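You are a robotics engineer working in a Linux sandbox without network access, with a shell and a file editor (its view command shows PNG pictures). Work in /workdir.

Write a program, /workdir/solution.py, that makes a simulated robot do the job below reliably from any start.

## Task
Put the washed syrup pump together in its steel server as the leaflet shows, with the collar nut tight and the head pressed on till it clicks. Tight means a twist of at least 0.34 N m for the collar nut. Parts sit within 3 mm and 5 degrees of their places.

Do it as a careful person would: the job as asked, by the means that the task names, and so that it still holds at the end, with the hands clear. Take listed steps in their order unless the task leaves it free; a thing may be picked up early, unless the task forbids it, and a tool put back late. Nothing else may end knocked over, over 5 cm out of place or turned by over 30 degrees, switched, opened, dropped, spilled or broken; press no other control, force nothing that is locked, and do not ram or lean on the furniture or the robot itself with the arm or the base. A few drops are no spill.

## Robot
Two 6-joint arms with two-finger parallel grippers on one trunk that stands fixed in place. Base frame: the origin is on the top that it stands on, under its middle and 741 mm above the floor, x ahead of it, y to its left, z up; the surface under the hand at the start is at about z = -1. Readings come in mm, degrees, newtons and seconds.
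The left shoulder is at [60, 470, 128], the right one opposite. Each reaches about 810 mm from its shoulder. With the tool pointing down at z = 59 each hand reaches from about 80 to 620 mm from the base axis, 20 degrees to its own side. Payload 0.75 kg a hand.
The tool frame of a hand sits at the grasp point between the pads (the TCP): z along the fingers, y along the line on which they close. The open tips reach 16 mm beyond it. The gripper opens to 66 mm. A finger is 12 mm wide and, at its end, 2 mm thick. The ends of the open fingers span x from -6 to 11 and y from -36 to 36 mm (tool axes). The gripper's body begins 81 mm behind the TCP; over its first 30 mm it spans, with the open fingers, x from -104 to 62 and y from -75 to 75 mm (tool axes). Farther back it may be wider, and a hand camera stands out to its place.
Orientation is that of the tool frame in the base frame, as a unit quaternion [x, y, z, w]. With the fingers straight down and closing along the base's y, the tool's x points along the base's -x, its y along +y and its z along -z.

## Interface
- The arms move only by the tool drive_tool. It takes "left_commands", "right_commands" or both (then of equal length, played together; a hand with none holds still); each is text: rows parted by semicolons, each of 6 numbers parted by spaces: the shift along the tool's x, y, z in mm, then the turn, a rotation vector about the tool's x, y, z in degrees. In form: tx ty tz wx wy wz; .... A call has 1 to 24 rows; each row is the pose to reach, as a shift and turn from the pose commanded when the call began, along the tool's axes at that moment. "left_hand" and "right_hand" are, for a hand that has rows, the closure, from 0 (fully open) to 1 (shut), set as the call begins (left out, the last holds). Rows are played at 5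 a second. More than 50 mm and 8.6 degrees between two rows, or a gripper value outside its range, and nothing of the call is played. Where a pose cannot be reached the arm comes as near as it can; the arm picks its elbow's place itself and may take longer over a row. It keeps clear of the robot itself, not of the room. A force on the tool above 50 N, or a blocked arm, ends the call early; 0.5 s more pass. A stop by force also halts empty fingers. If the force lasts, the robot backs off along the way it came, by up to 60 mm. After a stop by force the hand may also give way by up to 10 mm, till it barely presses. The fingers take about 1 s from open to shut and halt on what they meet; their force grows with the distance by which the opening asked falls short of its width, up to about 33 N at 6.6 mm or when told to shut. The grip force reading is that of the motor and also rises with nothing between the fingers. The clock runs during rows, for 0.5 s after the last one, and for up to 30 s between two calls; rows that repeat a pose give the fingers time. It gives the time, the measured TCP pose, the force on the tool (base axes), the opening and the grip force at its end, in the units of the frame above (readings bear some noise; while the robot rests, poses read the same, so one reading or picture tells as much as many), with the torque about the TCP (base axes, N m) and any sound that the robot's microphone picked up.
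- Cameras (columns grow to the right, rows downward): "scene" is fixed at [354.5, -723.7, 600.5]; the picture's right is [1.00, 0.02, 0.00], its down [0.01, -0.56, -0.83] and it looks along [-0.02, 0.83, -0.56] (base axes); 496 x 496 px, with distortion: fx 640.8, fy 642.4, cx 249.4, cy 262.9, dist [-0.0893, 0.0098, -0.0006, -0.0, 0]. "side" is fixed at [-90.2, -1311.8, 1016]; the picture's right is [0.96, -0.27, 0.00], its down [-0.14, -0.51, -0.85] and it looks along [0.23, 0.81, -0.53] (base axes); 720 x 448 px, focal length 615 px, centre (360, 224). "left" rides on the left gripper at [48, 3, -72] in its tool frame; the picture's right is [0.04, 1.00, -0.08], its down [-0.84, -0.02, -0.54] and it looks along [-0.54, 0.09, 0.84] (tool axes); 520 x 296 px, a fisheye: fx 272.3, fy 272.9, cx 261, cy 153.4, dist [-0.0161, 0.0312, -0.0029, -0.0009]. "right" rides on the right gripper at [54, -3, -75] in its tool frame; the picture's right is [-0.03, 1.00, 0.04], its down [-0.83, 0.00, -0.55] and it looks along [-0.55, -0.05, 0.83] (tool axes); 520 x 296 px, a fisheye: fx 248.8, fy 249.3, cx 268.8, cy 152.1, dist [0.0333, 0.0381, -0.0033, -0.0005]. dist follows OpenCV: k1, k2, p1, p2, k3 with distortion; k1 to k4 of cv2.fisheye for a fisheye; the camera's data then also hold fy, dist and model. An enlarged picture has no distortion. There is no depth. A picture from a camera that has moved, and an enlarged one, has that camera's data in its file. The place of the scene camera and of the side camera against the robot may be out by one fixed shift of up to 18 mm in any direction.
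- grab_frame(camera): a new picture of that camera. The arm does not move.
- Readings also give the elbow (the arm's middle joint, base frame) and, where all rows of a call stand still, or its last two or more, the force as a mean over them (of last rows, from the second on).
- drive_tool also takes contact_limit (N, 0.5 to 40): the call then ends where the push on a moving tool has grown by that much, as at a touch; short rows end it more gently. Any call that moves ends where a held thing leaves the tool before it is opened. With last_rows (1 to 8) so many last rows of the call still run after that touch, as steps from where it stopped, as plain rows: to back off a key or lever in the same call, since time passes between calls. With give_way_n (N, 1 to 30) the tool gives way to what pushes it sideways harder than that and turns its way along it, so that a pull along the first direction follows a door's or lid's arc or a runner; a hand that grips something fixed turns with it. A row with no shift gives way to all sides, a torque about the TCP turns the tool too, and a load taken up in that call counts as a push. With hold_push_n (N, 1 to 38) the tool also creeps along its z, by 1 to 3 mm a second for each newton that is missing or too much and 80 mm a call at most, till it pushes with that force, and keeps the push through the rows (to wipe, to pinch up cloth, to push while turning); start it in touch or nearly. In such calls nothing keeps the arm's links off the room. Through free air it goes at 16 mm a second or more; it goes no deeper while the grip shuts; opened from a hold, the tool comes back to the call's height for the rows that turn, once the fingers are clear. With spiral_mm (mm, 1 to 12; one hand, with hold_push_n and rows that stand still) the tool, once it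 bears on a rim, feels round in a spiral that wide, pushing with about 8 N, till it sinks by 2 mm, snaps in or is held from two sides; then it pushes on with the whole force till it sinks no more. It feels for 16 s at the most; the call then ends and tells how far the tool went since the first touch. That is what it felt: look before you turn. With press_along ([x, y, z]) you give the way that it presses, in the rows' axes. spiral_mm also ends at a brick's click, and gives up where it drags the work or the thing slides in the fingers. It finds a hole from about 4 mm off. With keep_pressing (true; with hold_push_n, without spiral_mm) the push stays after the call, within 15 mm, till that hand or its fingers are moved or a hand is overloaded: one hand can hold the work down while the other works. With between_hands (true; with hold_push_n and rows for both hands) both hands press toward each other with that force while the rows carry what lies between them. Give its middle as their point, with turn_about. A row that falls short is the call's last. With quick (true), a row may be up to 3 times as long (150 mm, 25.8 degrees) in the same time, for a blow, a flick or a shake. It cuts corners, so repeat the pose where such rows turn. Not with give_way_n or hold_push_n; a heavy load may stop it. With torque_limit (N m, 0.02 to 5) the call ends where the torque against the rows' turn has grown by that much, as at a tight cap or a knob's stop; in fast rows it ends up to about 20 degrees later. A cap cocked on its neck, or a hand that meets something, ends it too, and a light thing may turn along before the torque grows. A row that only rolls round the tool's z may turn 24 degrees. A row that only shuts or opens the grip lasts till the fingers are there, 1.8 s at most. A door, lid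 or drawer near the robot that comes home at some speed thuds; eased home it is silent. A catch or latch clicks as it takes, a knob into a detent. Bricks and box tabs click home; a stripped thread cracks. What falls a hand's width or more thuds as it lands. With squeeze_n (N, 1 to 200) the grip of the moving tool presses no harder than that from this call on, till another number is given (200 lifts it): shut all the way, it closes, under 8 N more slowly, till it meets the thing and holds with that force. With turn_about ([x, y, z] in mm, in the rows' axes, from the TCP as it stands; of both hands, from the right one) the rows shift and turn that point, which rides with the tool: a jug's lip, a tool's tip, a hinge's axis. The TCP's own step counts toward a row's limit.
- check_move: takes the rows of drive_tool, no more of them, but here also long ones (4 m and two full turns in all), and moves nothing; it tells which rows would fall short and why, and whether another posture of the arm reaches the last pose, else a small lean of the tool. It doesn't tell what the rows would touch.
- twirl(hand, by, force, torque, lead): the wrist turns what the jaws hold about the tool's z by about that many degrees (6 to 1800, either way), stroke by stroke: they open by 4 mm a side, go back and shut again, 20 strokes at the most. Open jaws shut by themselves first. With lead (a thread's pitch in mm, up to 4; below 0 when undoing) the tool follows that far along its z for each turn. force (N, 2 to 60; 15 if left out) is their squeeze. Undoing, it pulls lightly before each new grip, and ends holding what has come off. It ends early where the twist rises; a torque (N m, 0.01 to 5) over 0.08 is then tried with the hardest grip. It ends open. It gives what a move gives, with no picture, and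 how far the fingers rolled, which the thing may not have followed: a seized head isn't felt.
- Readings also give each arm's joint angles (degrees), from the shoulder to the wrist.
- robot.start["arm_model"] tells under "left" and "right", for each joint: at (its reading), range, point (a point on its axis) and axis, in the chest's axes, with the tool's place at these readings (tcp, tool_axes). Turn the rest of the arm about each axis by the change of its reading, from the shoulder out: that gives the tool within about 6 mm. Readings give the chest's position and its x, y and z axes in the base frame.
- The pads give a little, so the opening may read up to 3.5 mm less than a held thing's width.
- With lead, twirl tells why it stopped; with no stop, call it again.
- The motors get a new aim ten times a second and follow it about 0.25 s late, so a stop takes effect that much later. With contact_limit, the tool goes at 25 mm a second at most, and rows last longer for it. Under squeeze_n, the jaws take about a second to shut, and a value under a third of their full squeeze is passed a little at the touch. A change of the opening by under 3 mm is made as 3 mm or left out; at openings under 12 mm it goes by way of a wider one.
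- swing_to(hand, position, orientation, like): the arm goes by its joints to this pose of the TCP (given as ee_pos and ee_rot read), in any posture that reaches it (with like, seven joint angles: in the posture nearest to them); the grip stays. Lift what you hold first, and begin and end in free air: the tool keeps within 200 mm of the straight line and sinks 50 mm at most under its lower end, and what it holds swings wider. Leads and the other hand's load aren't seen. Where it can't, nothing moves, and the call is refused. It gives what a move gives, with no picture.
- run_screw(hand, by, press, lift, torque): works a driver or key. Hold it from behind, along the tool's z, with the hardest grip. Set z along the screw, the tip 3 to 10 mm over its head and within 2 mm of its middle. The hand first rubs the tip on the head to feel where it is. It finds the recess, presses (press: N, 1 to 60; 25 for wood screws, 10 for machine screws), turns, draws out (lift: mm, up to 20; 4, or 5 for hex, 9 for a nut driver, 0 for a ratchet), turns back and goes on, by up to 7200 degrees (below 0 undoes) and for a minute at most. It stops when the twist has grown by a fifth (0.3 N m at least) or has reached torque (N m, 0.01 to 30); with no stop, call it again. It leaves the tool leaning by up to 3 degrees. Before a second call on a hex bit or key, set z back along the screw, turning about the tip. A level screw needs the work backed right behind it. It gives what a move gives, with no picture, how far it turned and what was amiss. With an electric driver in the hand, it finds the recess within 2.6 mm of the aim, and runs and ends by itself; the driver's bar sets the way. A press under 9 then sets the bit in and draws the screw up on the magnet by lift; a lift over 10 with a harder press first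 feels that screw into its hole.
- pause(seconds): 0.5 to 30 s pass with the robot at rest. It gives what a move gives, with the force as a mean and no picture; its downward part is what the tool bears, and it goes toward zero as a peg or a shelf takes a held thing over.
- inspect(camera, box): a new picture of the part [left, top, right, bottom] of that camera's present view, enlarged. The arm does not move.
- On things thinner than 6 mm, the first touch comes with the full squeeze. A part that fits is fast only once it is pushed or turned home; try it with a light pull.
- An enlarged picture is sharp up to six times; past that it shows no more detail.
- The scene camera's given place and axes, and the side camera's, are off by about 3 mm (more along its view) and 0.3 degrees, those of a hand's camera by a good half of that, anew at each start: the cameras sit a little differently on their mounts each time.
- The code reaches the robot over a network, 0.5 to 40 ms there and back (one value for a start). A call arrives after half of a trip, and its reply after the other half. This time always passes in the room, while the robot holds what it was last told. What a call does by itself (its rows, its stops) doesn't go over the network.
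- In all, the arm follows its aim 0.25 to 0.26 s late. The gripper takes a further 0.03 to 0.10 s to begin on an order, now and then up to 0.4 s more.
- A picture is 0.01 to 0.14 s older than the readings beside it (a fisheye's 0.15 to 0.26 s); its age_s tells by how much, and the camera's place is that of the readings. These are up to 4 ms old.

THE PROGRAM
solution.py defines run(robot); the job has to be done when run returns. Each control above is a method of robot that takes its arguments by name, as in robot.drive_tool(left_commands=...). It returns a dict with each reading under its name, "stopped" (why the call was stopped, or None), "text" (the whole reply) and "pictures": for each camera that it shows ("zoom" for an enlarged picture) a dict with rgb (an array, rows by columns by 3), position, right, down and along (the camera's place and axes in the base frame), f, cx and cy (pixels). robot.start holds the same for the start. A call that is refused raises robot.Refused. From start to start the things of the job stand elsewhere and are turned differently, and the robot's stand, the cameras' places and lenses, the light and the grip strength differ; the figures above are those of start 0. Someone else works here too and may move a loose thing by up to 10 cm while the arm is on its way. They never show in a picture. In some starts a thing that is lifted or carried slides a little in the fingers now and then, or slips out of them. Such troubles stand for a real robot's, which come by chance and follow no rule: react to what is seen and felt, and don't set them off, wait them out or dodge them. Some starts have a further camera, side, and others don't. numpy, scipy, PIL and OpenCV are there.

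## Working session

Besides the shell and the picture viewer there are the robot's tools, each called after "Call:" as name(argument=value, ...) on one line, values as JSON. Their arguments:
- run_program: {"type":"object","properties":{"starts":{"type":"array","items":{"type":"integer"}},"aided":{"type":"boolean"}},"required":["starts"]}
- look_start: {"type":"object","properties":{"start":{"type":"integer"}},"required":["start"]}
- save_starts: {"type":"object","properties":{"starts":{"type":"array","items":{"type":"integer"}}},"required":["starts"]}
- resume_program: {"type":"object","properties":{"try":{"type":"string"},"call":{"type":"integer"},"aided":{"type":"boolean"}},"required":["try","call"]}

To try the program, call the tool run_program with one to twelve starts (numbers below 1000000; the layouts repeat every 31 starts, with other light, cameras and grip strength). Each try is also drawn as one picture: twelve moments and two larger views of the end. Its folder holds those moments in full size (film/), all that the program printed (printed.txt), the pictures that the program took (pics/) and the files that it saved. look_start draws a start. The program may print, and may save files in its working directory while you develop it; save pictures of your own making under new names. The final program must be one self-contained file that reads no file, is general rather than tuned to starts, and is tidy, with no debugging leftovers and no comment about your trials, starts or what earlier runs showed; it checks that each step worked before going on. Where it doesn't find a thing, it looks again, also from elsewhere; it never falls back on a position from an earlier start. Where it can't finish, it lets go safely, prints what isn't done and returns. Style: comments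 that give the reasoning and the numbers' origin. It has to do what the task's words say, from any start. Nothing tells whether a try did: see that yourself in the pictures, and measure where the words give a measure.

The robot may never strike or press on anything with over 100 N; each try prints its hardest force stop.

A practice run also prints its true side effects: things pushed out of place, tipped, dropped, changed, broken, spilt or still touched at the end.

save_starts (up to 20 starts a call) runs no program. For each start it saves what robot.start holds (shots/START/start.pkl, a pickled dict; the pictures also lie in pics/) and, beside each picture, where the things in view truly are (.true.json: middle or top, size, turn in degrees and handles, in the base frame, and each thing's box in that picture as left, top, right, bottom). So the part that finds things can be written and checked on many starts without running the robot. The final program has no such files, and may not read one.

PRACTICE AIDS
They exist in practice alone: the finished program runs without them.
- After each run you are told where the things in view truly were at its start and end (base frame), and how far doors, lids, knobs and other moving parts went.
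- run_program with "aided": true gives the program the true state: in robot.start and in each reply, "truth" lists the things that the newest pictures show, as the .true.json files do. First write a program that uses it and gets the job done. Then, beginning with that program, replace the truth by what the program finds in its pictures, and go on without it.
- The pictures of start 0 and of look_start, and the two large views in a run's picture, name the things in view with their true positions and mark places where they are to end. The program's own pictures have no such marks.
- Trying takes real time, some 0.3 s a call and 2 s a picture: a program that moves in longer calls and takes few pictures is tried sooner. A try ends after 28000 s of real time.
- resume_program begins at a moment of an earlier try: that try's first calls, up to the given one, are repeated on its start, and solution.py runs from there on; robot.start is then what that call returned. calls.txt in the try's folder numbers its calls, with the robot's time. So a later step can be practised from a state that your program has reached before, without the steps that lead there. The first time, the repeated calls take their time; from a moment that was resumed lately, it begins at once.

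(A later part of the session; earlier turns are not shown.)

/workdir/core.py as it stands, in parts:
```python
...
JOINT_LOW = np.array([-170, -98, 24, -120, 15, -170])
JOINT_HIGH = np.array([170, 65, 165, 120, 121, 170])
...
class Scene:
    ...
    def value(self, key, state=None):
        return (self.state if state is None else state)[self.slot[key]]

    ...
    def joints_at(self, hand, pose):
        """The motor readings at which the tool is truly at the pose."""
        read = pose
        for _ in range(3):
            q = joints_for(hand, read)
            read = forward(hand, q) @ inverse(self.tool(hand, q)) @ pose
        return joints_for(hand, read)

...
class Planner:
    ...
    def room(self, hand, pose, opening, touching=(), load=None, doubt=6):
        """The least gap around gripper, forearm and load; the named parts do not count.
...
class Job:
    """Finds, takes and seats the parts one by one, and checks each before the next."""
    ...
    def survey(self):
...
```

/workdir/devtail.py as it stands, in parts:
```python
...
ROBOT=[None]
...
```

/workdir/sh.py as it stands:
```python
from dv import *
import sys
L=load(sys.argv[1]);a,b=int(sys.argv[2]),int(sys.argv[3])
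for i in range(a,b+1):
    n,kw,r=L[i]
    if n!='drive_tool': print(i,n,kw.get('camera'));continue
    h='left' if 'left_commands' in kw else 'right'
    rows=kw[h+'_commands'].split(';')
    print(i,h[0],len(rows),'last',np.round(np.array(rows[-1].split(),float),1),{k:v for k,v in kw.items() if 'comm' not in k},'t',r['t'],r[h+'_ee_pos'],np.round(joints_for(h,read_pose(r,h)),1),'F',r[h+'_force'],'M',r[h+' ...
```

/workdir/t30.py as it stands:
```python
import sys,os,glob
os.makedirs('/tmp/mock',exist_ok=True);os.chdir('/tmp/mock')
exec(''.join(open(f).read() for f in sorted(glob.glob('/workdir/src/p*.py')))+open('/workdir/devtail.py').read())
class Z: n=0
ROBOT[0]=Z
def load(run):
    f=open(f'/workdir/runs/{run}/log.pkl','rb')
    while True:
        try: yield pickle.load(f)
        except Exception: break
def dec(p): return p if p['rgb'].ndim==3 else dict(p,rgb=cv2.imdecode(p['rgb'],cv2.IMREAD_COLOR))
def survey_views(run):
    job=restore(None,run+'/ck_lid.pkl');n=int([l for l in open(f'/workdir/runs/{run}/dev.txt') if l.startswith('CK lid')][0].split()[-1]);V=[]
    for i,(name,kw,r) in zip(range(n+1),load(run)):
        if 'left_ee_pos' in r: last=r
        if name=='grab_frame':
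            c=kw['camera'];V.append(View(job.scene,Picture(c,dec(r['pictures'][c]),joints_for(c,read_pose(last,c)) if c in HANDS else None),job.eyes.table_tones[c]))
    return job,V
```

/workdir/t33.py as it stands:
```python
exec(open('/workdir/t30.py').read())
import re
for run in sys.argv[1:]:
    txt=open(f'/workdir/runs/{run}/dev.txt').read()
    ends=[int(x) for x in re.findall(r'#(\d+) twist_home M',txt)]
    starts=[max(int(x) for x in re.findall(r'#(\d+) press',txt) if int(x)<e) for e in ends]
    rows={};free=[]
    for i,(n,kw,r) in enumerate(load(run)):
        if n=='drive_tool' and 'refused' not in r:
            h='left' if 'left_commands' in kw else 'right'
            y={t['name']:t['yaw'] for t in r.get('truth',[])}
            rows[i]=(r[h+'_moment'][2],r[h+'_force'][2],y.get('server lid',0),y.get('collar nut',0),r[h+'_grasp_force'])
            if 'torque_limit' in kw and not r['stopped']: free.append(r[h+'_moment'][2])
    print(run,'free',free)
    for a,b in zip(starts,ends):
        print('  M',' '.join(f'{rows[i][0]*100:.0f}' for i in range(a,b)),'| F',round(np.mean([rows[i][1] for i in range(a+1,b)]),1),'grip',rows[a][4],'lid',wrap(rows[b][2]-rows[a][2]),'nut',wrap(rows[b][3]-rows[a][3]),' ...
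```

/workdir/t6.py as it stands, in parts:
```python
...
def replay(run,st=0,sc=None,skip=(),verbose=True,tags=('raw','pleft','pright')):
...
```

Call:
run_program(starts=[37,41,42,43,45,46,48,49], aided=true)

```text
start 37: the program ran to its end; ended at 1083 s after 777 calls; force stops 0; side effects: none; picture: runs/034_start37/film.png
truly, at the start (base frame, mm): syrup server middle [416.0, -204.0, 43.0], turned -78.0 degrees; server lid middle [285.0, 200.0, 9.0], turned -1.0 degrees; pump cylinder middle [439.0, -37.0, 44.0], turned -106.0 degrees; valve ball middle [284.0, -303.0, 1.0], turned -89.0 degrees; pump spring middle [456.0, 229.0, 16.0], turned 146.0 degrees; pump plunger middle [226.0, 48.0, 45.0], turned 72.0 degrees; portion ring middle [224.0, -265.0, 1.0], turned -176.0 degrees; valve ball middle [501.0, -94.0, 1.0], turned 75.0 degrees; collar nut middle [391.0, -353.0, 5.0], turned -83.0 degrees; pump head middle [324.0, 63.0, 9.0], turned -164.0 degrees; ball rest middle [267.0, -64.0, -2.0], turned -86.0 degrees; leaflet middle [554.0, -539.0, 128.0], turned -90.0 degrees; scrap tray middle [298.0, -401.0, 5.0], turned -62.0 degrees; letter tile middle [344.0, 315.0, 2.0], turned -40.0 degrees; letter tile middle [268.0, 333.0, 2.0], turned -134.0 degrees; leaflet middle [678.0, -65.0, 128.0], turned -90.0 degrees
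truly, at the end (base frame, mm): syrup server middle [419.0, -202.0, 43.0], turned -81.0 degrees; server lid middle [418.0, -202.0, 98.0], turned -81.0 degrees; pump cylinder middle [419.0, -202.0, 72.0], turned -120.0 degrees; pump spring middle [419.0, -202.0, 56.0], turned 146.0 degrees; pump plunger middle [419.0, -202.0, 128.0], turned 43.0 degrees; portion ring middle [418.0, -202.0, 132.0], turned 171.0 degrees; valve ball middle [418.0, -202.0, 170.0], turned -20.0 degrees; collar nut middle [418.0, -202.0, 114.0], turned 57.0 degrees; pump head middle [414.0, -178.0, 179.0], turned -170.0 degrees; letter tile middle [324.0, 466.0, 2.0], turned -77.0 degrees; letter tile middle [210.0, 465.0, 2.0], turned -129.0 degrees; letter tile middle [253.0, 419.0, 2.0], turned -35.0 degrees; letter board middle [352.0, 703.0, 2.0], turned -89.0 degrees; scrap tray middle [298.0, -401.0, 5.0], turned -62.0 degrees; leaflet middle [554.0, -539.0, 128.0], turned -90.0 degrees; letter tile middle [419.0, 458.0, 2.0], turned -54.0 degrees
#66 None TROUBLE the lid is not where it was
DONE calls 772 cpu 129 z 87.7 off [-0.59  0.69] tilt 0.4 yaw 1.1

start 41: the program ran to its end; ended at 986 s after 714 calls; force stops 0; side effects: none; picture: runs/034_start41/film.png
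truly, at the start (base frame, mm): syrup server middle [389.0, -122.0, 48.0], turned 111.0 degrees; server lid middle [299.0, 75.0, 14.0], turned 7.0 degrees; pump cylinder middle [463.0, -6.0, 49.0], turned -97.0 degrees; valve ball middle [504.0, -53.0, 6.0], turned -90.0 degrees; pump spring middle [518.0, 106.0, 21.0], turned -102.0 degrees; pump plunger middle [235.0, -181.0, 50.0], turned 107.0 degrees; portion ring middle [454.0, -345.0, 6.0], turned -2.0 degrees; valve ball middle [494.0, 71.0, 6.0], turned -45.0 degrees; collar nut middle [423.0, -241.0, 11.0], turned -9.0 degrees; pump head middle [249.0, -286.0, 14.0], turned -12.0 degrees; ball rest middle [268.0, -87.0, 3.0], turned -83.0 degrees; scrap tray middle [298.0, -407.0, 10.0], turned -143.0 degrees; letter tile middle [348.0, 227.0, 6.0], turned -52.0 degrees; letter tile middle [278.0, 259.0, 6.0], turned -108.0 degrees; letter tile middle [180.0, 320.0, 6.0], turned 13.0 degrees; letter tile middle [285.0, 348.0, 6.0], turned -39.0 degrees
truly, at the end (base frame, mm): syrup server middle [388.0, -124.0, 48.0], turned 110.0 degrees; server lid middle [388.0, -124.0, 104.0], turned 20.0 degrees; valve ball middle [388.0, -124.0, 176.0], turned 174.0 degrees; pump spring middle [389.0, -123.0, 61.0], turned -110.0 degrees; pump plunger middle [388.0, -124.0, 134.0], turned 94.0 degrees; portion ring middle [388.0, -124.0, 139.0], turned 119.0 degrees; collar nut middle [388.0, -124.0, 121.0], turned 157.0 degrees; pump head middle [396.0, -147.0, 186.0], turned 20.0 degrees; leaflet middle [539.0, -573.0, 125.0], turned -80.0 degrees; scrap tray middle [298.0, -407.0, 10.0], turned -143.0 degrees; letter tile middle [344.0, 418.0, 6.0], turned -62.0 degrees; letter tile middle [181.0, 406.0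, 6.0], turned -77.0 degrees; letter tile middle [428.0, 447.0, 6.0], turned -112.0 degrees; letter tile middle [285.0, 348.0, 6.0], turned -39.0 degrees; letter tile middle [375.0, 348.0, 6.0], turned -4.0 degrees; letter tile middle [180.0, 320.0, 6.0], turned 13.0 degrees
DONE calls 709 cpu 95 z 87.6 off [0.06 0.13] tilt 0.8 yaw -0.4

start 42: the program ran to its end; ended at 1136 s after 808 calls; force stops 0; side effects: none; picture: runs/034_start42/film.png
truly, at the start (base frame, mm): syrup server middle [412.0, -96.0, 40.0], turned 109.0 degrees; server lid middle [447.0, 228.0, 7.0], turned -130.0 degrees; pump cylinder middle [241.0, 163.0, 41.0], turned -5.0 degrees; valve ball middle [487.0, -256.0, -2.0], turned 138.0 degrees; pump spring middle [411.0, 17.0, 13.0], turned -85.0 degrees; pump plunger middle [521.0, -51.0, 42.0], turned 18.0 degrees; portion ring middle [499.0, -171.0, -2.0], turned 171.0 degrees; valve ball middle [444.0, -212.0, -2.0], turned -156.0 degrees; collar nut middle [388.0, -217.0, 3.0], turned 180.0 degrees; pump head middle [228.0, -196.0, 6.0], turned 139.0 degrees; ball rest middle [281.0, -44.0, -5.0], turned -82.0 degrees; scrap tray middle [296.0, -395.0, 2.0], turned -57.0 degrees; letter tile middle [289.0, 291.0, -1.0], turned -103.0 degrees; letter tile middle [217.0, 293.0, -1.0], turned -76.0 degrees; letter tile middle [376.0, 340.0, -1.0], turned 23.0 degrees; leaflet middle [670.0, -17.0, 123.0], turned -86.0 degrees
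truly, at the end (base frame, mm): syrup server middle [412.0, -96.0, 40.0], turned 109.0 degrees; server lid middle [412.0, -96.0, 96.0], turned -161.0 degrees; pump cylinder middle [413.0, -96.0, 70.0], turned -29.0 degrees; valve ball middle [413.0, -96.0, 32.0], turned 127.0 degrees; pump spring middle [411.0, -96.0, 54.0], turned -70.0 degrees; pump plunger middle [412.0, -96.0, 126.0], turned 4.0 degrees; portion ring middle [413.0, -96.0, 130.0], turned 121.0 degrees; valve ball middle [412.0, -96.0, 168.0], turned 169.0 degrees; collar nut middle [412.0, -96.0, 113.0], turned -107.0 degrees; pump head middle [435.0, -88.0, 178.0], turned 110.0 degrees; letter board middle [323.0, 665.0, 0.0], turned -85.0 degrees; letter tile middle [326.0, 440.0, -1.0], turned -32.0 degrees; letter tile middle [198.0, 452.0, -1.0], turned -80.0 degrees; letter tile middle [403.0, 484.0, -1.0], turned -79.0 degrees; scrap tray middle [296.0, -395.0, 2.0], turned -57.0 degrees; leaflet middle [564.0, -550.0, 123.0], turned -88.0 degrees
DONE calls 802 cpu 91 z 88.0 off [-0.01 -0.27] tilt 0.1 yaw -0.3

start 43: the program ran to its end; ended at 1116 s after 801 calls; force stops 0; side effects: none; picture: runs/034_start43/film.png
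truly, at the start (base frame, mm): syrup server middle [388.0, -160.0, 49.0], turned -4.0 degrees; server lid middle [421.0, 48.0, 15.0], turned -175.0 degrees; pump cylinder middle [523.0, -95.0, 50.0], turned 153.0 degrees; valve ball middle [447.0, -50.0, 6.0], turned 109.0 degrees; pump spring middle [293.0, 60.0, 21.0], turned -145.0 degrees; pump plunger middle [462.0, -469.0, 51.0], turned -23.0 degrees; portion ring middle [427.0, -334.0, 7.0], turned -178.0 degrees; valve ball middle [239.0, 80.0, 6.0], turned 177.0 degrees; collar nut middle [355.0, -281.0, 11.0], turned -108.0 degrees; pump head middle [253.0, -262.0, 15.0], turned -135.0 degrees; letter tile middle [326.0, 381.0, 7.0], turned -103.0 degrees; letter tile middle [482.0, 387.0, 7.0], turned -33.0 degrees; letter board middle [341.0, 589.0, 8.0], turned -101.0 degrees; scrap tray middle [335.0, -530.0, 11.0], turned -94.0 degrees; letter tile middle [403.0, 283.0, 7.0], turned 17.0 degrees; letter tile middle [511.0, 319.0, 7.0], turned -91.0 degrees
truly, at the end (base frame, mm): syrup server middle [384.0, -158.0, 49.0], turned -29.0 degrees; server lid middle [384.0, -158.0, 105.0], turned 151.0 degrees; pump cylinder middle [384.0, -158.0, 79.0], turned 129.0 degrees; valve ball middle [385.0, -157.0, 177.0], turned 102.0 degrees; pump spring middle [384.0, -159.0, 62.0], turned 174.0 degrees; pump plunger middle [385.0, -158.0, 135.0], turned 18.0 degrees; portion ring middle [384.0, -158.0, 139.0], turned -170.0 degrees; valve ball middle [384.0, -158.0, 40.0], turned 97.0 degrees; collar nut middle [384.0, -158.0, 121.0], turned 101.0 degrees; pump head middle [396.0, -136.0, 187.0], turned 152.0 degrees; letter board middle [341.0, 589.0, 8.0], turned -101.0 degrees; scrap tray middle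 [335.0, -530.0, 11.0], turned -94.0 degrees; letter tile middle [326.0, 381.0, 7.0], turned -103.0 degrees; letter tile middle [175.0, 381.0, 7.0], turned -107.0 degrees; letter tile middle [482.0, 387.0, 7.0], turned -33.0 degrees; leaflet middle [643.0, -629.0, 139.0], turned -83.0 degrees
DONE calls 796 cpu 118 z 88.0 off [ 0.67 -0.02] tilt 0.4 yaw -0.2

start 45: the program ran to its end; ended at 34 s after 25 calls; force stops 0; side effects: none; picture: runs/034_start45/film.png
truly, at the start (base frame, mm): 
truly, at the end (base frame, mm): syrup server middle [412.0, 58.0, 44.0], turned 81.0 degrees; server lid middle [353.0, 301.0, 11.0], turned -3.0 degrees; pump cylinder middle [235.0, 149.0, 45.0], turned 113.0 degrees; valve ball middle [373.0, -193.0, 3.0], turned 168.0 degrees; pump spring middle [463.0, 196.0, 18.0], turned 134.0 degrees; pump plunger middle [530.0, 136.0, 46.0], turned 146.0 degrees; portion ring middle [546.0, -89.0, 3.0], turned 158.0 degrees; valve ball middle [390.0, -39.0, 3.0], turned -88.0 degrees; collar nut middle [208.0, 66.0, 8.0], turned -174.0 degrees; pump head middle [173.0, -42.0, 11.0], turned -178.0 degrees; letter tile middle [266.0, 567.0, 4.0], turned -107.0 degrees; letter tile middle [279.0, 498.0, 4.0], turned -1.0 degrees; letter tile middle [347.0, 528.0, 4.0], turned -55.0 degrees; letter tile middle [225.0, 439.0, 4.0], turned -47.0 degrees; letter tile middle [442.0, 576.0, 4.0], turned -90.0 degrees; letter tile middle [330.0, 405.0, 4.0], turned -101.0 degrees
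Not done: lid, cylinder, inlet ball, spring, plunger, nut, ring, outlet ball, head (no clear way for the left hand).

start 46: the program ran to its end; ended at 950 s after 679 calls; force stops 0; side effects: none; picture: runs/034_start46/film.png
truly, at the start (base frame, mm): syrup server middle [358.0, 201.0, 38.0], turned -87.0 degrees; server lid middle [272.0, 439.0, 5.0], turned -40.0 degrees; pump cylinder middle [403.0, -10.0, 39.0], turned -103.0 degrees; pump spring middle [496.0, 522.0, 11.0], turned 82.0 degrees; pump plunger middle [418.0, 343.0, 39.0], turned -128.0 degrees; portion ring middle [157.0, 231.0, -3.0], turned -19.0 degrees; valve ball middle [126.0, 64.0, -3.0], turned -108.0 degrees; collar nut middle [332.0, -133.0, 2.0], turned 90.0 degrees; pump head middle [246.0, 2.0, 5.0], turned -69.0 degrees; leaflet middle [509.0, -296.0, 124.0], turned -90.0 degrees; ball rest middle [246.0, 213.0, -5.0], turned -93.0 degrees; scrap tray middle [194.0, -165.0, 3.0], turned -121.0 degrees; letter tile middle [362.0, 557.0, -2.0], turned -128.0 degrees; letter tile middle [229.0, 568.0, -2.0], turned -83.0 degrees
truly, at the end (base frame, mm): syrup server middle [360.0, 198.0, 38.0], turned -93.0 degrees; server lid middle [361.0, 198.0, 91.0], turned -93.0 degrees; pump cylinder middle [360.0, 198.0, 66.0], turned -96.0 degrees; pump spring middle [360.0, 197.0, 50.0], turned 18.0 degrees; pump plunger middle [361.0, 198.0, 119.0], turned -158.0 degrees; portion ring middle [360.0, 198.0, 124.0], turned 7.0 degrees; valve ball middle [360.0, 198.0, 29.0], turned -105.0 degrees; collar nut middle [361.0, 198.0, 107.0], turned 166.0 degrees; pump head middle [337.0, 199.0, 168.0], turned -93.0 degrees; letter tile middle [290.0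, 614.0, -2.0], turned -140.0 degrees; letter tile middle [229.0, 568.0, -2.0], turned -83.0 degrees; letter tile middle [362.0, 557.0, -2.0], turned -128.0 degrees; letter tile middle [175.0, 635.0, -2.0], turned -34.0 degrees; letter tile middle [411.0, 607.0, -2.0], turned 17.0 degrees; letter tile middle [359.0, 705.0, -2.0], turned -76.0 degrees; letter tile middle [215.0, 718.0, -2.0], turned -51.0 degrees
#63 None TROUBLE the lid is not where it was
DONE calls 674 cpu 114 z 88.5 off [ 0.11 -0.37] tilt 1.6 yaw 0.3

start 48: the program ran to its end; ended at 1096 s after 791 calls; force stops 0; side effects: none; picture: runs/034_start48/film.png
truly, at the start (base frame, mm): syrup server middle [436.0, 75.0, 39.0], turned -80.0 degrees; server lid middle [205.0, 281.0, 6.0], turned -71.0 degrees; pump cylinder middle [516.0, -45.0, 40.0], turned -112.0 degrees; valve ball middle [376.0, 242.0, -2.0], turned -67.0 degrees; pump spring middle [386.0, 159.0, 13.0], turned -82.0 degrees; pump plunger middle [338.0, 187.0, 41.0], turned -36.0 degrees; portion ring middle [127.0, -3.0, -2.0], turned 162.0 degrees; valve ball middle [341.0, -162.0, -2.0], turned -100.0 degrees; collar nut middle [399.0, -93.0, 3.0], turned 149.0 degrees; pump head middle [295.0, -30.0, 6.0], turned 171.0 degrees; scrap tray middle [277.0, -226.0, 2.0], turned -119.0 degrees; ball rest middle [276.0, 124.0, -4.0], turned -130.0 degrees; leaflet middle [556.0, -367.0, 133.0], turned -90.0 degrees; leaflet middle [648.0, 199.0, 133.0], turned -90.0 degrees; letter tile middle [304.0, 487.0, -1.0], turned -97.0 degrees; letter tile middle [202.0, 476.0, -1.0], turned -86.0 degrees
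truly, at the end (base frame, mm): syrup server middle [436.0, 77.0, 39.0], turned -80.0 degrees; server lid middle [437.0, 77.0, 93.0], turned -80.0 degrees; pump cylinder middle [437.0, 77.0, 68.0], turned -51.0 degrees; valve ball middle [437.0, 77.0, 31.0], turned -19.0 degrees; pump spring middle [437.0, 77.0, 52.0], turned -96.0 degrees; pump plunger middle [437.0, 78.0, 121.0], turned -35.0 degrees; portion ring middle [437.0, 77.0, 126.0], turned -118.0 degrees; valve ball middle [437.0, 78.0, 162.0], turned -89.0 degrees; collar nut middle [437.0, 77.0, 109.0], turned 145.0 degrees; pump head middle [434.0, 101.0, 171.0], turned -172.0 degrees; letter tile middle [294.0, 568.0, -1.0], turned -90.0 degrees; letter tile middle [224.0, 545.0, -1.0], turned -6.0 degrees; letter tile middle [243.0, 638.0, -1.0], turned -35.0 degrees; letter tile middle [329.0, 626.0, -1.0], turned -109.0 degrees; letter tile middle [304.0, 487.0, -1.0], turned -97.0 degrees; letter tile middle [362.0, 554.0, -1.0], turned 6.0 degrees
DONE calls 785 cpu 87 z 88.1 off [0.08 0.1 ] tilt 0.2 yaw 0.1

start 49: the program ran to its end; ended at 958 s after 697 calls; force stops 0; side effects: none; picture: runs/034_start49/film.png
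truly, at the start (base frame, mm): syrup server middle [380.0, 103.0, 45.0], turned -93.0 degrees; server lid middle [152.0, 102.0, 12.0], turned -176.0 degrees; pump cylinder middle [531.0, 108.0, 46.0], turned -147.0 degrees; valve ball middle [305.0, 336.0, 4.0], turned -56.0 degrees; pump spring middle [255.0, 181.0, 18.0], turned 114.0 degrees; pump plunger middle [323.0, 254.0, 47.0], turned 75.0 degrees; portion ring middle [461.0, 0.0, 4.0], turned 46.0 degrees; valve ball middle [332.0, -88.0, 4.0], turned -141.0 degrees; collar nut middle [484.0, 61.0, 8.0], turned -6.0 degrees; pump head middle [254.0, 6.0, 12.0], turned 87.0 degrees; ball rest middle [272.0, 88.0, 2.0], turned -91.0 degrees; scrap tray middle [302.0, -304.0, 9.0], turned -100.0 degrees; letter tile middle [371.0, 403.0, 4.0], turned -110.0 degrees; letter tile middle [250.0, 461.0, 4.0], turned -96.0 degrees; letter tile middle [274.0, 525.0, 4.0], turned 1.0 degrees; letter tile middle [412.0, 496.0, 4.0], turned -17.0 degrees
truly, at the end (base frame, mm): syrup server middle [373.0, 151.0, 45.0], turned -94.0 degrees; server lid middle [373.0, 151.0, 100.0], turned 176.0 degrees; pump cylinder middle [373.0, 152.0, 74.0], turned -157.0 degrees; valve ball middle [373.0, 152.0, 170.0], turned -69.0 degrees; pump spring middle [374.0, 151.0, 58.0], turned 100.0 degrees; pump plunger middle [373.0, 152.0, 128.0], turned 97.0 degrees; portion ring middle [374.0, 151.0, 133.0], turned 34.0 degrees; collar nut middle [373.0, 151.0, 116.0], turned 133.0 degrees; pump head middle [397.0, 151.0, 179.0], turned 87.0 degrees; letter tile middle [274.0, 525.0, 4.0], turned 1.0 degrees; letter tile middle [346.0, 547.0, 4.0], turned -145.0 degrees; letter tile middle [234.0, 615.0, 4.0], turned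 -148.0 degrees; letter tile middle [250.0, 461.0, 4.0], turned -96.0 degrees; letter tile middle [412.0, 496.0, 4.0], turned -17.0 degrees; letter tile middle [430.0, 585.0, 4.0], turned -78.0 degrees; letter tile middle [371.0, 403.0, 4.0], turned -110.0 degrees
DONE calls 692 cpu 137 z 87.8 off [0.31 0.1 ] tilt 0.5 yaw -0.1
```

```bash
cd /workdir; cut -c1-170 runs/034_start45/dev.txt; python3 sh.py 034_start45 0 26 | cut -c1-220; ls runs/034_start45/pics | head -20; python3 t33.py 034_start43 034_start46 034_start37; awk '/stroke/,/CK ring/' runs/034_start43/dev.txt | cut -c1-150 | tail -22
```

```text
  #7 confirm scene server 1 score 0.66 err 6 share 0.87 n 330 sur 1.5 True
  #8 confirm scene head 1 score 0.78 err 2 share 0.97 n 166 sur 1.0 True
  #9 confirm scene ring 1 score 0.76 err 13 share 0.93 n 122 sur 1.6 True
  #10 confirm scene nut 1 score 0.84 err 2 share 0.97 n 146 sur 1.4 True
  #11 confirm scene lid 1 score 0.74 err 1 share 0.96 n 277 sur 1.5 True
  #12 confirm scene cylinder 1 score 0.85 err 3 share 0.85 n 182 sur 0.3 True
  #13 confirm scene plunger 1 score 0.76 err 3 share 0.94 n 216 sur 0.8 True
  #14 confirm scene spring 1 score 0.77 err 1 share 0.65 n 224 sur 0.9 True
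  #15 confirm scene inlet_ball 1 score 0.88 err 10 share 0.70 n 64 sur 0.8 True
  #16 confirm scene outlet_ball 1 score 0.79 err 10 share 0.73 n 64 sur 0.8 True
  #21 confirm left head 0 score 0.70 err 42 share 0.92 n 183 sur 1.2 True
0 start None
1 l 19 last [ 30.6 391.9 -55.4  -2.9 -10.5 -24.7] {} t 4.6 [282.2, 567.1, 298.3] [ 23.  -27.  103.    0.7  94.2  -1.6] F [3.5, 0.9, 1.1] M [0.03, -0.1, -0.03] o 65.9  
2 l 4 last [-0.9  1.9  0.1  0.2 -0.5 -0.2] {} t 5.9 [279.7, 569.7, 298.8] [ 24.1 -27.3 103.2   0.4  94.1  -0.5] F [3.6, 0.9, 2.7] M [0.0, 0.1, 0.01] o 65.9  
3 r 5 last [ 36.2 -51.4 -83.   -0.8  -0.6  -0. ] {} t 7.6 [317.4, -104.3, 315.9] [ 54.9  26.3  34.7   0.  119.6  54.6] F [1.0, 0.5, -2.0] M [0.11, -0.11, -0.03] o 65.9  
4 r 23 last [  35.3 -456.2   -4.6    5.   -10.5   24.5] {} t 12.7 [281.1, -567.9, 322.1] [-23.3 -26.3  97.9  -0.8  97.9   1.2] F [5.0, -0.3, 3.6] M [-0.05, -0.08, -0.04] o 65.9  
5 r 4 last [ 4.2 -1.3 22.7 -0.2  0.3  0.3] {} t 14.1 [278.3, -568.9, 299.3] [-24.1 -27.7 103.3  -0.3  94.2   1. ] F [2.5, -2.1, 1.7] M [0.02, 0.04, 0.03] o 65.9  
6 grab_frame scene
7 inspect scene
8 inspect scene
9 inspect scene
10 inspect scene
11 inspect scene
12 inspect scene
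13 inspect scene
14 inspect scene
15 inspect scene
16 inspect scene
17 l 5 last [0. 0. 0. 0. 0. 0.] {'squeeze_n': 200, 'left_hand': 0.0} t 22.7 [279.7, 569.7, 298.8] [ 24.1 -27.3 103.2   0.4  94.1  -0.5] F [2.5, 0.7, 2.3] M [-0.03, 0.09, 0.0] o 65.9  
18 l 9 last [ 121.6 -149.   -58.6    2.1   17.1   34.8] {} t 25.0 [219.6, 380.7, 335.4] [-26.9 -25.5  94.2  -2.4 117.5 -18.2] F [-2.0, 2.0, -4.0] M [-0.04, -0.11, -0.02] o 65.9  
19 l 4 last [ 3.8  1.6 -0.8 -0.  -1.3  0.1] {} t 26.3 [220.5, 380.9, 335.0] [-26.9 -25.8  94.4  -2.2 116.9 -18.3] F [2.7, -0.5, 3.9] M [0.04, 0.1, -0.02] o 65.9  
20 grab_frame left
21 inspect left
22 l 2 last [-2.3 -0.2  0.5  0.1  0.4 -0.1] {} t 29.2 [220.9, 381.7, 334.7] [-26.5 -25.9  94.5  -2.3 116.8 -17.9] F [0.6, -0.9, 0.2] M [-0.05, -0.06, 0.03] o 65.9  
23 l 5 last [0. 0. 0. 0. 0. 0.] {'squeeze_n': 200, 'left_hand': 0.0} t 30.7 [220.9, 381.7, 334.7] [-26.5 -25.9  94.5  -2.3 116.8 -17.9] F [1.5, -0.6, 0.0] M [-0.04, -0.09, 0.05] o 65.9  
24 l 9 last [-17.6 195.7  28.8  -2.6 -12.5 -36.9] {} t 33.1 [269.6, 573.2, 301.3] [ 24.8 -26.5 101.7   1.7  98.   -1.9] F [2.8, 0.4, 2.3] M [-0.04, 0.16, 0.01] o 65.9  
25 l 4 last [-2.8 -3.8  5.9  0.6  1.3 -0.1] {} t 34.4 [271.6, 570.6, 299.4] [ 24.2 -26.5 102.1   1.4  97.6  -2.6] F [-0.8, 0.0, 2.9] M [-0.03, 0.09, 0.01] o 65.9  
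000_left.json
000_left.png
000_right.json
000_right.png
000_scene.json
000_scene.png
000_side.json
000_side.png
008_scene.json
008_scene.png
009_zoom.json
009_zoom.png
010_zoom.json
010_zoom.png
011_zoom.json
011_zoom.png
012_zoom.json
012_zoom.png
013_zoom.json
013_zoom.png
034_start43 free [0.06, 0.03, 0.05, -0.01, 0.04, 0.06, 0.05, 0.03, 0.08, 0.01, 0.09, 0.07, 0.04, 0.04, 0.02, 0.05, 0.08, 0.06, 0.05, 0.06, 0.06, 0.04, 0.07, 0.06, 0.01, 0.03, 0.07, 0.04, 0.05, 0.03, 0.02, 0.07, 0.09, 0.06, 0.05, 0.06, 0.03, 0.27]
  M 12 44 40 50 49 47 49 52 41 45 46 52 51 53 | F 13.6 grip 33.7 lid -14.0 nut -17.0 rel -50.0
034_start46 free [0.07, 0.04, 0.06, 0.04, 0.04, 0.04, 0.02, 0.06, 0.05, 0.06, 0.07, 0.02, 0.04, 0.09, 0.02, 0.01, 0.08, 0.06, 0.06, 0.05, 0.03, 0.07, 0.05, 0.07, 0.03, 0.03, 0.03, 0.04, 0.0, 0.05, 0.04, 0.07, 0.07, 0.26]
  M 14 28 35 40 43 35 52 43 54 48 53 59 | F 13.4 grip 33.0 lid -6.0 nut -13.0 rel -102.0
034_start37 free [0.08, 0.09, 0.05, 0.04, 0.07, 0.07, 0.05, 0.1, 0.03, 0.03, 0.12, 0.08, 0.03, 0.03, 0.04, 0.05, 0.04, 0.09, 0.06, 0.04, 0.07, 0.07, 0.0, 0.09, -0.01, 0.02, 0.06, 0.08, 0.04, 0.05]
  M -9 18 29 48 56 57 | F 12.2 grip 32.3 lid -1.0 nut -3.0 rel 138.0
  #479 r nut:92/112/1.0 plu:96/68/0.7
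#486 regrip_nut z 23.3 off [-0.48 -0.14] tilt 0.3 yaw 28.7 server 87.0 open 52.1 
  #496 r nut:91/112/1.0 plu:96/47/0.9
#499 regrip_nut z 22.3 off [-0.73 -0.14] tilt 0.2 yaw 28.7 server 86.9 open 51.8 
  #509 r nut:90/112/1.0 plu:95/43/0.6
#518 regrip_nut z 21.5 off [-0.46 -0.35] tilt 0.3 yaw 28.7 server 87.0 open 51.8 
  #528 r nut:88/112/1.2 plu:93/43/0.5
#532 regrip_nut z 20.4 off [-0.46 -0.35] tilt 0.2 yaw 28.7 server 87.1 open 51.8 
  #542 r nut:83/112/0.8 plu:93/44/0.4
#551 regrip_nut z 19.8 off [-0.58 -0.3 ] tilt 0.2 yaw 28.7 server 87.1 open 51.8 
  #556 r nut:89/111/1.3 plu:91/45/0.8
#559 regrip_nut z 19.2 off [-0.74 -0.02] tilt 0.2 yaw 28.7 server 83.4 open 53.5 
#572 press firm True miss [ 0.08  0.12  4.28  0.2  -0.29 -0.24] F [-0.9, -1.1, 10.9] 
#586 twist_home M [0.05, -0.01, 0.12] 
#591 seat nut  
  #592 r plu:83/108/1.1 nut:92/85/1.5 ser:98/53/1.5
  #596 r nut:89/124/1.7 ser:100/112/1.7 plu:97/101/2.5 lid:0/0/0.0! cyl:0/0/0.0!
#596 overview  
  #597 r nut:85/124/0.9
#597 measure nut z 19.3 off [-0.16  0.03] tilt 0.2 yaw 28.7 
#597 check_seat nut z 19.2 off [0. 0.] tilt 0.0 yaw 0.0 seated True TRUE [([384.0, -158.0, 121.0], 100.0, 0, [110.0, 133.0])] 
CK ring call 597Traceback (most recent call last):
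  File "/workdir/sh.py", line 5, in <module>
    n,kw,r=L[i]
           ~^^^
IndexError: list index out of range
```

View /workdir/runs/034_start45/film.png

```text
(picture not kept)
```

```bash
cd /workdir && cat > replay.py <<'E'
"""exec after t30: feed logged replies to the current code"""
class End(Exception): pass
class Replay:
    class Refused(Exception): pass
    def __init__(s,run,first=0,last=1e9):
        s.it=load(run);s.n=0;s.last_call=last
        for _ in range(first+1): s.start=s.fix(next(s.it)[2])
        s.n=first;s.last=s.start
    def fix(s,r):
        if r.get('pictures'): r['pictures']={k:dec(p) for k,p in r['pictures'].items()}
        return r
    def __getattr__(s,name):
        def call(**kw):
            s.n+=1
            if s.n>s.last_call: raise End(f'{s.n} {name}')
            n,k,r=next(s.it)
            if n!=name: raise End(f'diverged at {s.n}: {name} vs {n}')
            s.last=s.fix(r);return s.last
        return call
E
cat > t36.py <<'E'
exec(open('/workdir/t30.py').read());exec(open('/workdir/replay.py').read())
R=Replay('034_start45');ROBOT[0]=R;job=Job(R)
try: job.survey()
except Trouble as e:
    import traceback;tb=e.__traceback__
    while tb.tb_next: tb=tb.tb_next
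    L=tb.tb_frame.f_locals;print({k:L.get(k) for k in('wanted','gaps','height','spare')},L['best'][0]);print(L['start'],L['goal'])
    s=job.scene;print([s.value(('left',k)) for k in s.ARM_DOUBT]);print(s.joints_at('left',L['goal']),JOINT_LOW,JOINT_HIGH)
    for leg in L['best'][1] or []:
        print([ (p[:3,3].round().tolist(),round(job.plan.room('left',p,66))) for p in leg])
E
python3 t36.py
```

```text
{'wanted': np.float64(20.0), 'gaps': None, 'height': np.float64(405.84473900565075), 'spare': None} -inf
[[ -0.98   0.2   -0.06 224.44]
 [  0.21   0.98  -0.03 370.1 ]
 [  0.05  -0.04  -1.   330.84]
 [  0.     0.     0.     1.  ]] [[ -0.     1.    -0.   340.  ]
 [  0.97   0.     0.26 400.  ]
 [  0.26   0.    -0.97 335.  ]
 [  0.     0.     0.     1.  ]]
[array([-0.3 , -0.02,  0.24, -1.08, -3.8 ,  1.63]), array([0.  , 0.15, 0.03]), array([-3.6 ,  0.48, -2.98, -0.01,  0.01, -0.07]), array([ 1.06, -1.57, -1.16]), array([-0.04,  0.  , -0.03,  0.  , -0.01,  0.  ]), array([ 2.78,  1.12, -0.95,  0.15,  0.01, -0.1 ])]
[-22.96  -6.3   77.1   16.19 117.93  70.61] [-170  -98   24 -120   15 -170] [170  65 165 120 121 170]
```

```bash
cd /workdir && sed -n 1,175p src/p1_base.py; grep -n "within_reach" src/*.py
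```

```text
"""Assemble the syrup pump in its server, in the leaflet's order.

The arms read their pose some millimetres and degrees wrong, while the parts fit with under a
millimetre of play. So one Kalman filter holds the parts' places together with the errors of
arms and cameras, and every picture corrects it by laying the parts' known outlines on the
picture's edges. Moves are planned against that map and servoed joint by joint.

Units are mm, degrees and newtons. A pose is a 4 x 4 matrix in the base frame.
"""
import itertools

import cv2
import numpy as np
from scipy.ndimage import distance_transform_edt, map_coordinates
from scipy.spatial import ConvexHull
from scipy.spatial.transform import Rotation

HANDS = ("left", "right")
UP = np.array([0.0, 0.0, 1.0])
norm = np.linalg.norm


class Trouble(Exception):
    """A step did not work out. The caller looks again and retries."""


class GiveUp(Exception):
    """The job cannot be finished."""


class Bump(Trouble):
    """A hand met something where the map has free air."""


class Lost(Trouble):
    """A part does not show where the map has it."""

    def __init__(self, name):
        super().__init__(f"the {name} is not where it was")
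        self.name = name


# ---------------------------------------------------------------------------------------------
# Geometry
# ---------------------------------------------------------------------------------------------

def rot_y(angle):
    c, s = np.cos(np.radians(angle)), np.sin(np.radians(angle))
    return np.array([[c, 0, s], [0, 1, 0], [-s, 0, c]])


def rot_z(angle):
    c, s = np.cos(np.radians(angle)), np.sin(np.radians(angle))
    return np.array([[c, -s, 0], [s, c, 0], [0, 0, 1]])


def turn(vector):
    """Rotation matrix of a rotation vector."""
    return cv2.Rodrigues(np.radians(np.asarray(vector, float)))[0]


def turn_of(matrix):
    """Rotation vector of a rotation matrix."""
    return np.degrees(Rotation.from_matrix(matrix[:3, :3]).as_rotvec())


def frame(rotation=np.eye(3), position=(0, 0, 0)):
    pose = np.eye(4)
    pose[:3, :3], pose[:3, 3] = rotation, position
    return pose


def inverse(pose):
    return frame(pose[:3, :3].T, -pose[:3, :3].T @ pose[:3, 3])


def apply(pose, points):
    return np.asarray(points, float) @ pose[:3, :3].T + pose[:3, 3]


def shifted(pose, shift):
    return frame(pose[:3, :3], pose[:3, 3] + shift)


def nudged(pose, step):
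    """The pose shifted by step[:3] and turned about its own origin by step[3:6]."""
    return frame(turn(step[3:6]) @ pose[:3, :3], pose[:3, 3] + step[:3])


def step_between(start, end):
    """The step for which nudged(start, step) is end."""
    return np.r_[end[:3, 3] - start[:3, 3], turn_of(end[:3, :3] @ start[:3, :3].T)]


def unit(vectors):
    return vectors / (norm(vectors, axis=-1, keepdims=True) + 1e-12)


def heading(vector):
    return np.degrees(np.arctan2(vector[1], vector[0]))


def wrap(angle, period=360):
    return (angle + period / 2) % period - period / 2


def tilt_of(pose):
    return np.degrees(np.arccos(np.clip(pose[2, 2], -1, 1)))


def circle(radius, z=0.0, count=24):
    angle = np.arange(count) * 2 * np.pi / count
    return np.c_[radius * np.cos(angle), radius * np.sin(angle), np.full(count, z)]


def table_grid(low, high, spacing, z):
    """Points of a level grid, indexed by x and then y."""
    axes = (np.arange(a, b, spacing) for a, b in zip(low, high))
    return np.stack(np.meshgrid(*axes, z, indexing="ij"), -1)[:, :, 0]


def pointing_down(yaw, lean=0.0):
    """Tool axes with a level closing line. The camera looks toward the heading yaw, and the
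    fingers swing that way by lean."""
    return rot_z(yaw) @ rot_y(180 - lean)


# ---------------------------------------------------------------------------------------------
# Arm kinematics (lengths and ranges as in robot.start["arm_model"])
# ---------------------------------------------------------------------------------------------

SHOULDER = {"left": np.array([60.0, 470.0, 128.0]), "right": np.array([60.0, -470.0, 128.0])}
UPPER_ARM, FOREARM, WRIST_TO_TCP = np.array([60.0, 0.0, 300.0]), 300.0, 199.8
UPPER_ARM_SKEW = np.degrees(np.arctan2(UPPER_ARM[0], UPPER_ARM[2]))
# The ranges, less room for the friction lead. The elbow also keeps off its stretched pose
# (11 degrees) and the wrist off its straight one, where small shifts need large turns.
JOINT_LOW = np.array([-170, -98, 24, -120, 15, -170])
JOINT_HIGH = np.array([170, 65, 165, 120, 121, 170])


def arm_points(hand, q):
    """Elbow, wrist and tool pose at the joint angles q, counted as for the right arm."""
    axes = rot_z(q[0]) @ rot_y(q[1])
    elbow = SHOULDER[hand] + axes @ UPPER_ARM
    axes = axes @ rot_y(q[2])
    wrist = elbow + FOREARM * axes[:, 2]
    axes = axes @ rot_z(q[3]) @ rot_y(q[4]) @ rot_z(q[5])
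    return elbow, wrist, frame(axes, wrist + WRIST_TO_TCP * axes[:, 2])


def forward(hand, q):
    return arm_points(hand, q)[2]


def joints_for(hand, pose):
    """Joint angles with the elbow up and the wrist bent down; beyond reach, the stretched arm."""
    wrist = pose[:3, 3] - WRIST_TO_TCP * pose[:3, 2] - SHOULDER[hand]
    upper = norm(UPPER_ARM)
    cosine = np.clip((wrist @ wrist - upper ** 2 - FOREARM ** 2) / (2 * upper * FOREARM), -1, 1)
    bend = np.arccos(cosine)
    slope = np.arctan2(norm(wrist[:2]), wrist[2]) - np.arctan2(FOREARM * np.sin(bend),
                                                               upper + FOREARM * cosine)
    waist = heading(wrist)
    shoulder, elbow = np.degrees(slope) - UPPER_ARM_SKEW, np.degrees(bend) + UPPER_ARM_SKEW
    rest = (rot_z(waist) @ rot_y(shoulder + elbow)).T @ pose[:3, :3]
    return np.array([waist, shoulder, elbow, heading(rest[:, 2]), tilt_of(rest),
                     heading((-rest[2, 0], rest[2, 1]))])


def in_range(q, spare=0.0):
    return bool(np.all(q > JOINT_LOW + spare) and np.all(q < JOINT_HIGH - spare))


def shoulder_load(q, weight):
    """Gravity's torque on the shoulder (N m) with this weight in the hand, for links of 2.2 kg in all.
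src/p5_plan.py:365:    def within_reach(self, hand, pose):
src/p5_plan.py:384:            tops = [self.within_reach(hand, shifted(pose, max(0, height - pose[2, 3]) * UP)) for pose in (start, goal)]
src/p5_plan.py:387:            across = [self.within_reach(hand, pose) for pose in arc(hand, *tops)]
src/p7_job.py:48:        higher = self.plan.within_reach(arm.hand, shifted(arm.pose, more * UP))
src/p7_job.py:64:                        self.travel(arm, self.plan.within_reach(hand, lookout))
src/p7_job.py:151:        self.travel(arm, plan.within_reach(arm.hand, shifted(above, max(0, 135 - above[2, 3]) * UP)))
src/p7_job.py:305:        poses = [plan.within_reach(hand, shifted(above(22), rot_z(yaw) @ (ahead, aside, 0)))
```

```bash
cd /workdir && cat > t37.py <<'E'
import re,sys,glob,numpy as np
for f in sorted(glob.glob(f'/workdir/runs/{sys.argv[1]}*/dev.txt')):
    last=None;out=[]
    for l in open(f):
        m=re.match(r'#(\d+) take (.*?) (left|right) open .*lean/twist \[\s*(\S+)\s+\S+\s*\] mid \[(.*?)\]',l)
        if m: last=np.r_[float(m[4]),np.array(m[5].split(),float)]
        m=re.match(r'#(\d+) check_mouth (.*?) off .* lean (\S+) mid \[(.*?)\]',l)
        if m:
            v=np.r_[float(m[3]),np.array(m[4].split(),float)];d=v-last;last=v
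            if abs(d[0])>1.3 or abs(d[1:]).max()>0.6: out.append(f'#{m[1]} {m[2]} {d.round(1)}')
    print(f.split('/')[-2],out)
E
python3 t37.py 034; grep -h "heard" runs/03[34]*/dev.txt | cut -d' ' -f2-14 | sed 's/row [0-9]*//' | sort | uniq -c
```

```text
034_start37 ['#235 inlet ball [ 0.  -0.5  0.   0.8]', '#323 spring [0.1 0.4 0.  0.6]', '#432 nut [-3.8 -0.  -0.1  2.8]']
034_start41 ['#202 inlet ball [ 0.  -0.5  0.   1. ]']
034_start42 ['#171 cylinder [-0.4 -0.5 -0.   1.6]', '#235 inlet ball [0.  0.1 0.  1.2]', '#331 plunger [-4.2 -0.1 -0.   0.4]', '#723 outlet ball [ 0.  -0.3 -0.   0.7]']
034_start43 []
034_start45 []
034_start46 ['#646 head [ 1.7  0.   0.  -0. ]']
034_start48 []
034_start49 []
      3 heard None stopped stopped in  (left hand): the torque grew by
      9 heard None stopped stopped in  (right hand): the torque grew by
     13 heard snap stopped 
     11 heard thud stopped 
```

```bash
cd /workdir && sed -n 175,289p src/p1_base.py
```

```text
    """Gravity's torque on the shoulder (N m) with this weight in the hand, for links of 2.2 kg in all.

    The shoulder lifts briskly up to about 9, and only at a creep by 10.9.
    """
    levers = np.sin(np.radians([q[1] + UPPER_ARM_SKEW, q[1] + q[2], q[1] + q[2] + q[4]]))
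    return levers @ ((6.1, 3.44, 0.77) + weight * np.array([norm(UPPER_ARM), FOREARM, WRIST_TO_TCP]) / 1000)


def weight_of(name):
    return 3.0 if name == "lid" else 0.5 if name else 0.0


def read_pose(reply, hand):
    return frame(Rotation.from_quat(reply[hand + "_ee_rot"]).as_matrix(), reply[hand + "_ee_pos"])


# ---------------------------------------------------------------------------------------------
# Pictures
# ---------------------------------------------------------------------------------------------

class Picture:
    """One picture with its lens, and its edges sorted by direction.

    A hand's picture keeps the joint readings q that it was taken at; without, it rides with the hand.
    """

    DIRECTIONS = 8

    def __init__(self, camera, data, q=None):
        self.camera, self.data, self.q, self.rgb = camera, data, q, np.asarray(data["rgb"])
        axes = np.array([data["right"], data["down"], data["along"]]).T
        self.given = frame(Rotation.from_matrix(axes).as_matrix(), data["position"])
        self.size = np.array(self.rgb.shape[1::-1])
        # Lifting the dark tones gives the black nut's edges as much weight as the white parts'.
        self.smooth = cv2.GaussianBlur(255 * (self.rgb.astype(np.float32) / 255) ** 0.75, (0, 0), 0.8)
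        self._edges = self._distances = None

    def project(self, points):
        """Pixels of points in the camera's frame; those behind it land far outside."""
        x, y, z = np.moveaxis(points, -1, 0)
        data = self.data
        if data.get("model") == "fisheye":
            radius = np.hypot(x, y) + 1e-9
            angle = np.arctan2(radius, z)
            gain = angle * np.polyval([*data["dist"][::-1], 1], np.minimum(angle, 1.4) ** 2) / radius
            a, b = x * gain, y * gain
        else:
            a, b = x / np.maximum(z, 1), y / np.maximum(z, 1)
            if data.get("dist") is not None:
                k1, k2, p1, p2, k3 = data["dist"]
                r2 = np.minimum(a * a + b * b, 1)
                gain = 1 + r2 * (k1 + r2 * (k2 + r2 * k3))
                a, b = (a * gain + 2 * p1 * a * b + p2 * (r2 + 2 * a * a),
                        b * gain + p1 * (r2 + 2 * b * b) + 2 * p2 * a * b)
        pixels = np.stack([data["f"] * a + data["cx"], data.get("fy", data["f"]) * b + data["cy"]], -1)
        return np.where(z[..., None] > 1, pixels - 0.5, -1e4)   # cx, cy count from the first pixel's corner

    def holds(self, pixels, border=3):
        return np.all((pixels >= border) & (pixels <= self.size - 1 - border), axis=-1)

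    def lookup(self, layer, pixels):
        """Values of a picture-sized array at the nearest pixels."""
        at = np.clip(np.rint(pixels), 0, self.size - 1).astype(np.int32)
        return layer[at[..., 1], at[..., 0]]

    def normals(self, points, tangents):
        along = self.project(points + 0.05 * tangents) - self.project(points)
        return unit(along[:, ::-1] * (1, -1))

    @property
    def edges(self):
        """Canny edges of the strongest colour channel: mask, direction, least slope that counts."""
        if self._edges is None:
            dx, dy = (cv2.Sobel(self.smooth, cv2.CV_32F, *order) for order in ((1, 0), (0, 1)))
            channel = np.argmax(dx * dx + dy * dy, axis=2)[..., None]
            dx, dy = (np.take_along_axis(d, channel, 2)[..., 0] for d in (dx, dy))
            # Most of a picture is plain, so a low percentile of the slope measures its grain.
            least = max(14.0, 2.6 * np.percentile(np.hypot(dx, dy), 25))
            mask = cv2.Canny(dx.astype(np.int16), dy.astype(np.int16), least, 2 * least, L2gradient=True)
            self._edges = mask > 0, np.degrees(np.arctan2(dy, dx)), least / 8   # Sobel's gain is 8
        return self._edges

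    def edge_distance(self, pixels, normals):
        """Distance from each pixel to the nearest edge that runs about the same way."""
        sector = 180 / self.DIRECTIONS
        if self._distances is None:
            mask, direction, _ = self.edges
            self._distances = np.stack([
                cv2.distanceTransform(np.uint8(~(mask & (abs(wrap(direction - k * sector, 180)) < sector))),
                                      cv2.DIST_L2, 3) for k in range(self.DIRECTIONS)], -1)
        layer = np.rint(heading(normals.T) / sector).astype(int) % self.DIRECTIONS
        at = np.clip(np.rint(pixels), 0, self.size - 1).astype(np.int32)
        return self._distances[at[..., 1], at[..., 0], layer]

    def nearest_edge(self, pixels, normals, reach):
        """Offset along each normal to the likeliest edge within reach, and whether there is one."""
        offsets = np.arange(-reach - 1.5, reach + 1.51, 0.5)
        line = (pixels[:, None] + offsets[:, None] * normals[:, None]).astype(np.float32)
        side = (normals[:, None, ::-1] * (1, -1)).astype(np.float32)

        def colours(at):
            return cv2.remap(self.smooth, at, None, cv2.INTER_LINEAR, borderMode=cv2.BORDER_REPLICATE)

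        before, on, after = colours(line - side), colours(line), colours(line + side)
        mean = (before + on + after) / 3
        slope = abs(mean[:, 4:] - mean[:, :-4]).max(axis=2) / 2
        askew = abs(after - before)[:, 2:-2].max(axis=2) / 2
        offsets, middle = offsets[3:-3], slope[:, 1:-1]
        peak = ((middle > slope[:, :-2]) & (middle >= slope[:, 2:]) & (middle > self.edges[2])
                & (askew[:, 1:-1] < 0.6 * middle))
        merit = peak * middle ** 0.4 * np.exp(-(offsets / reach) ** 2)
        row, best = np.arange(len(pixels)), merit.argmax(axis=1)
        a, b, c = (slope[row, best + k] for k in range(3))
        fraction = np.clip(0.5 * (a - c) / np.minimum(a - 2 * b + c, -1e-6), -1, 1)
        return offsets[best] + 0.5 * fraction, merit[row, best] > 0
```

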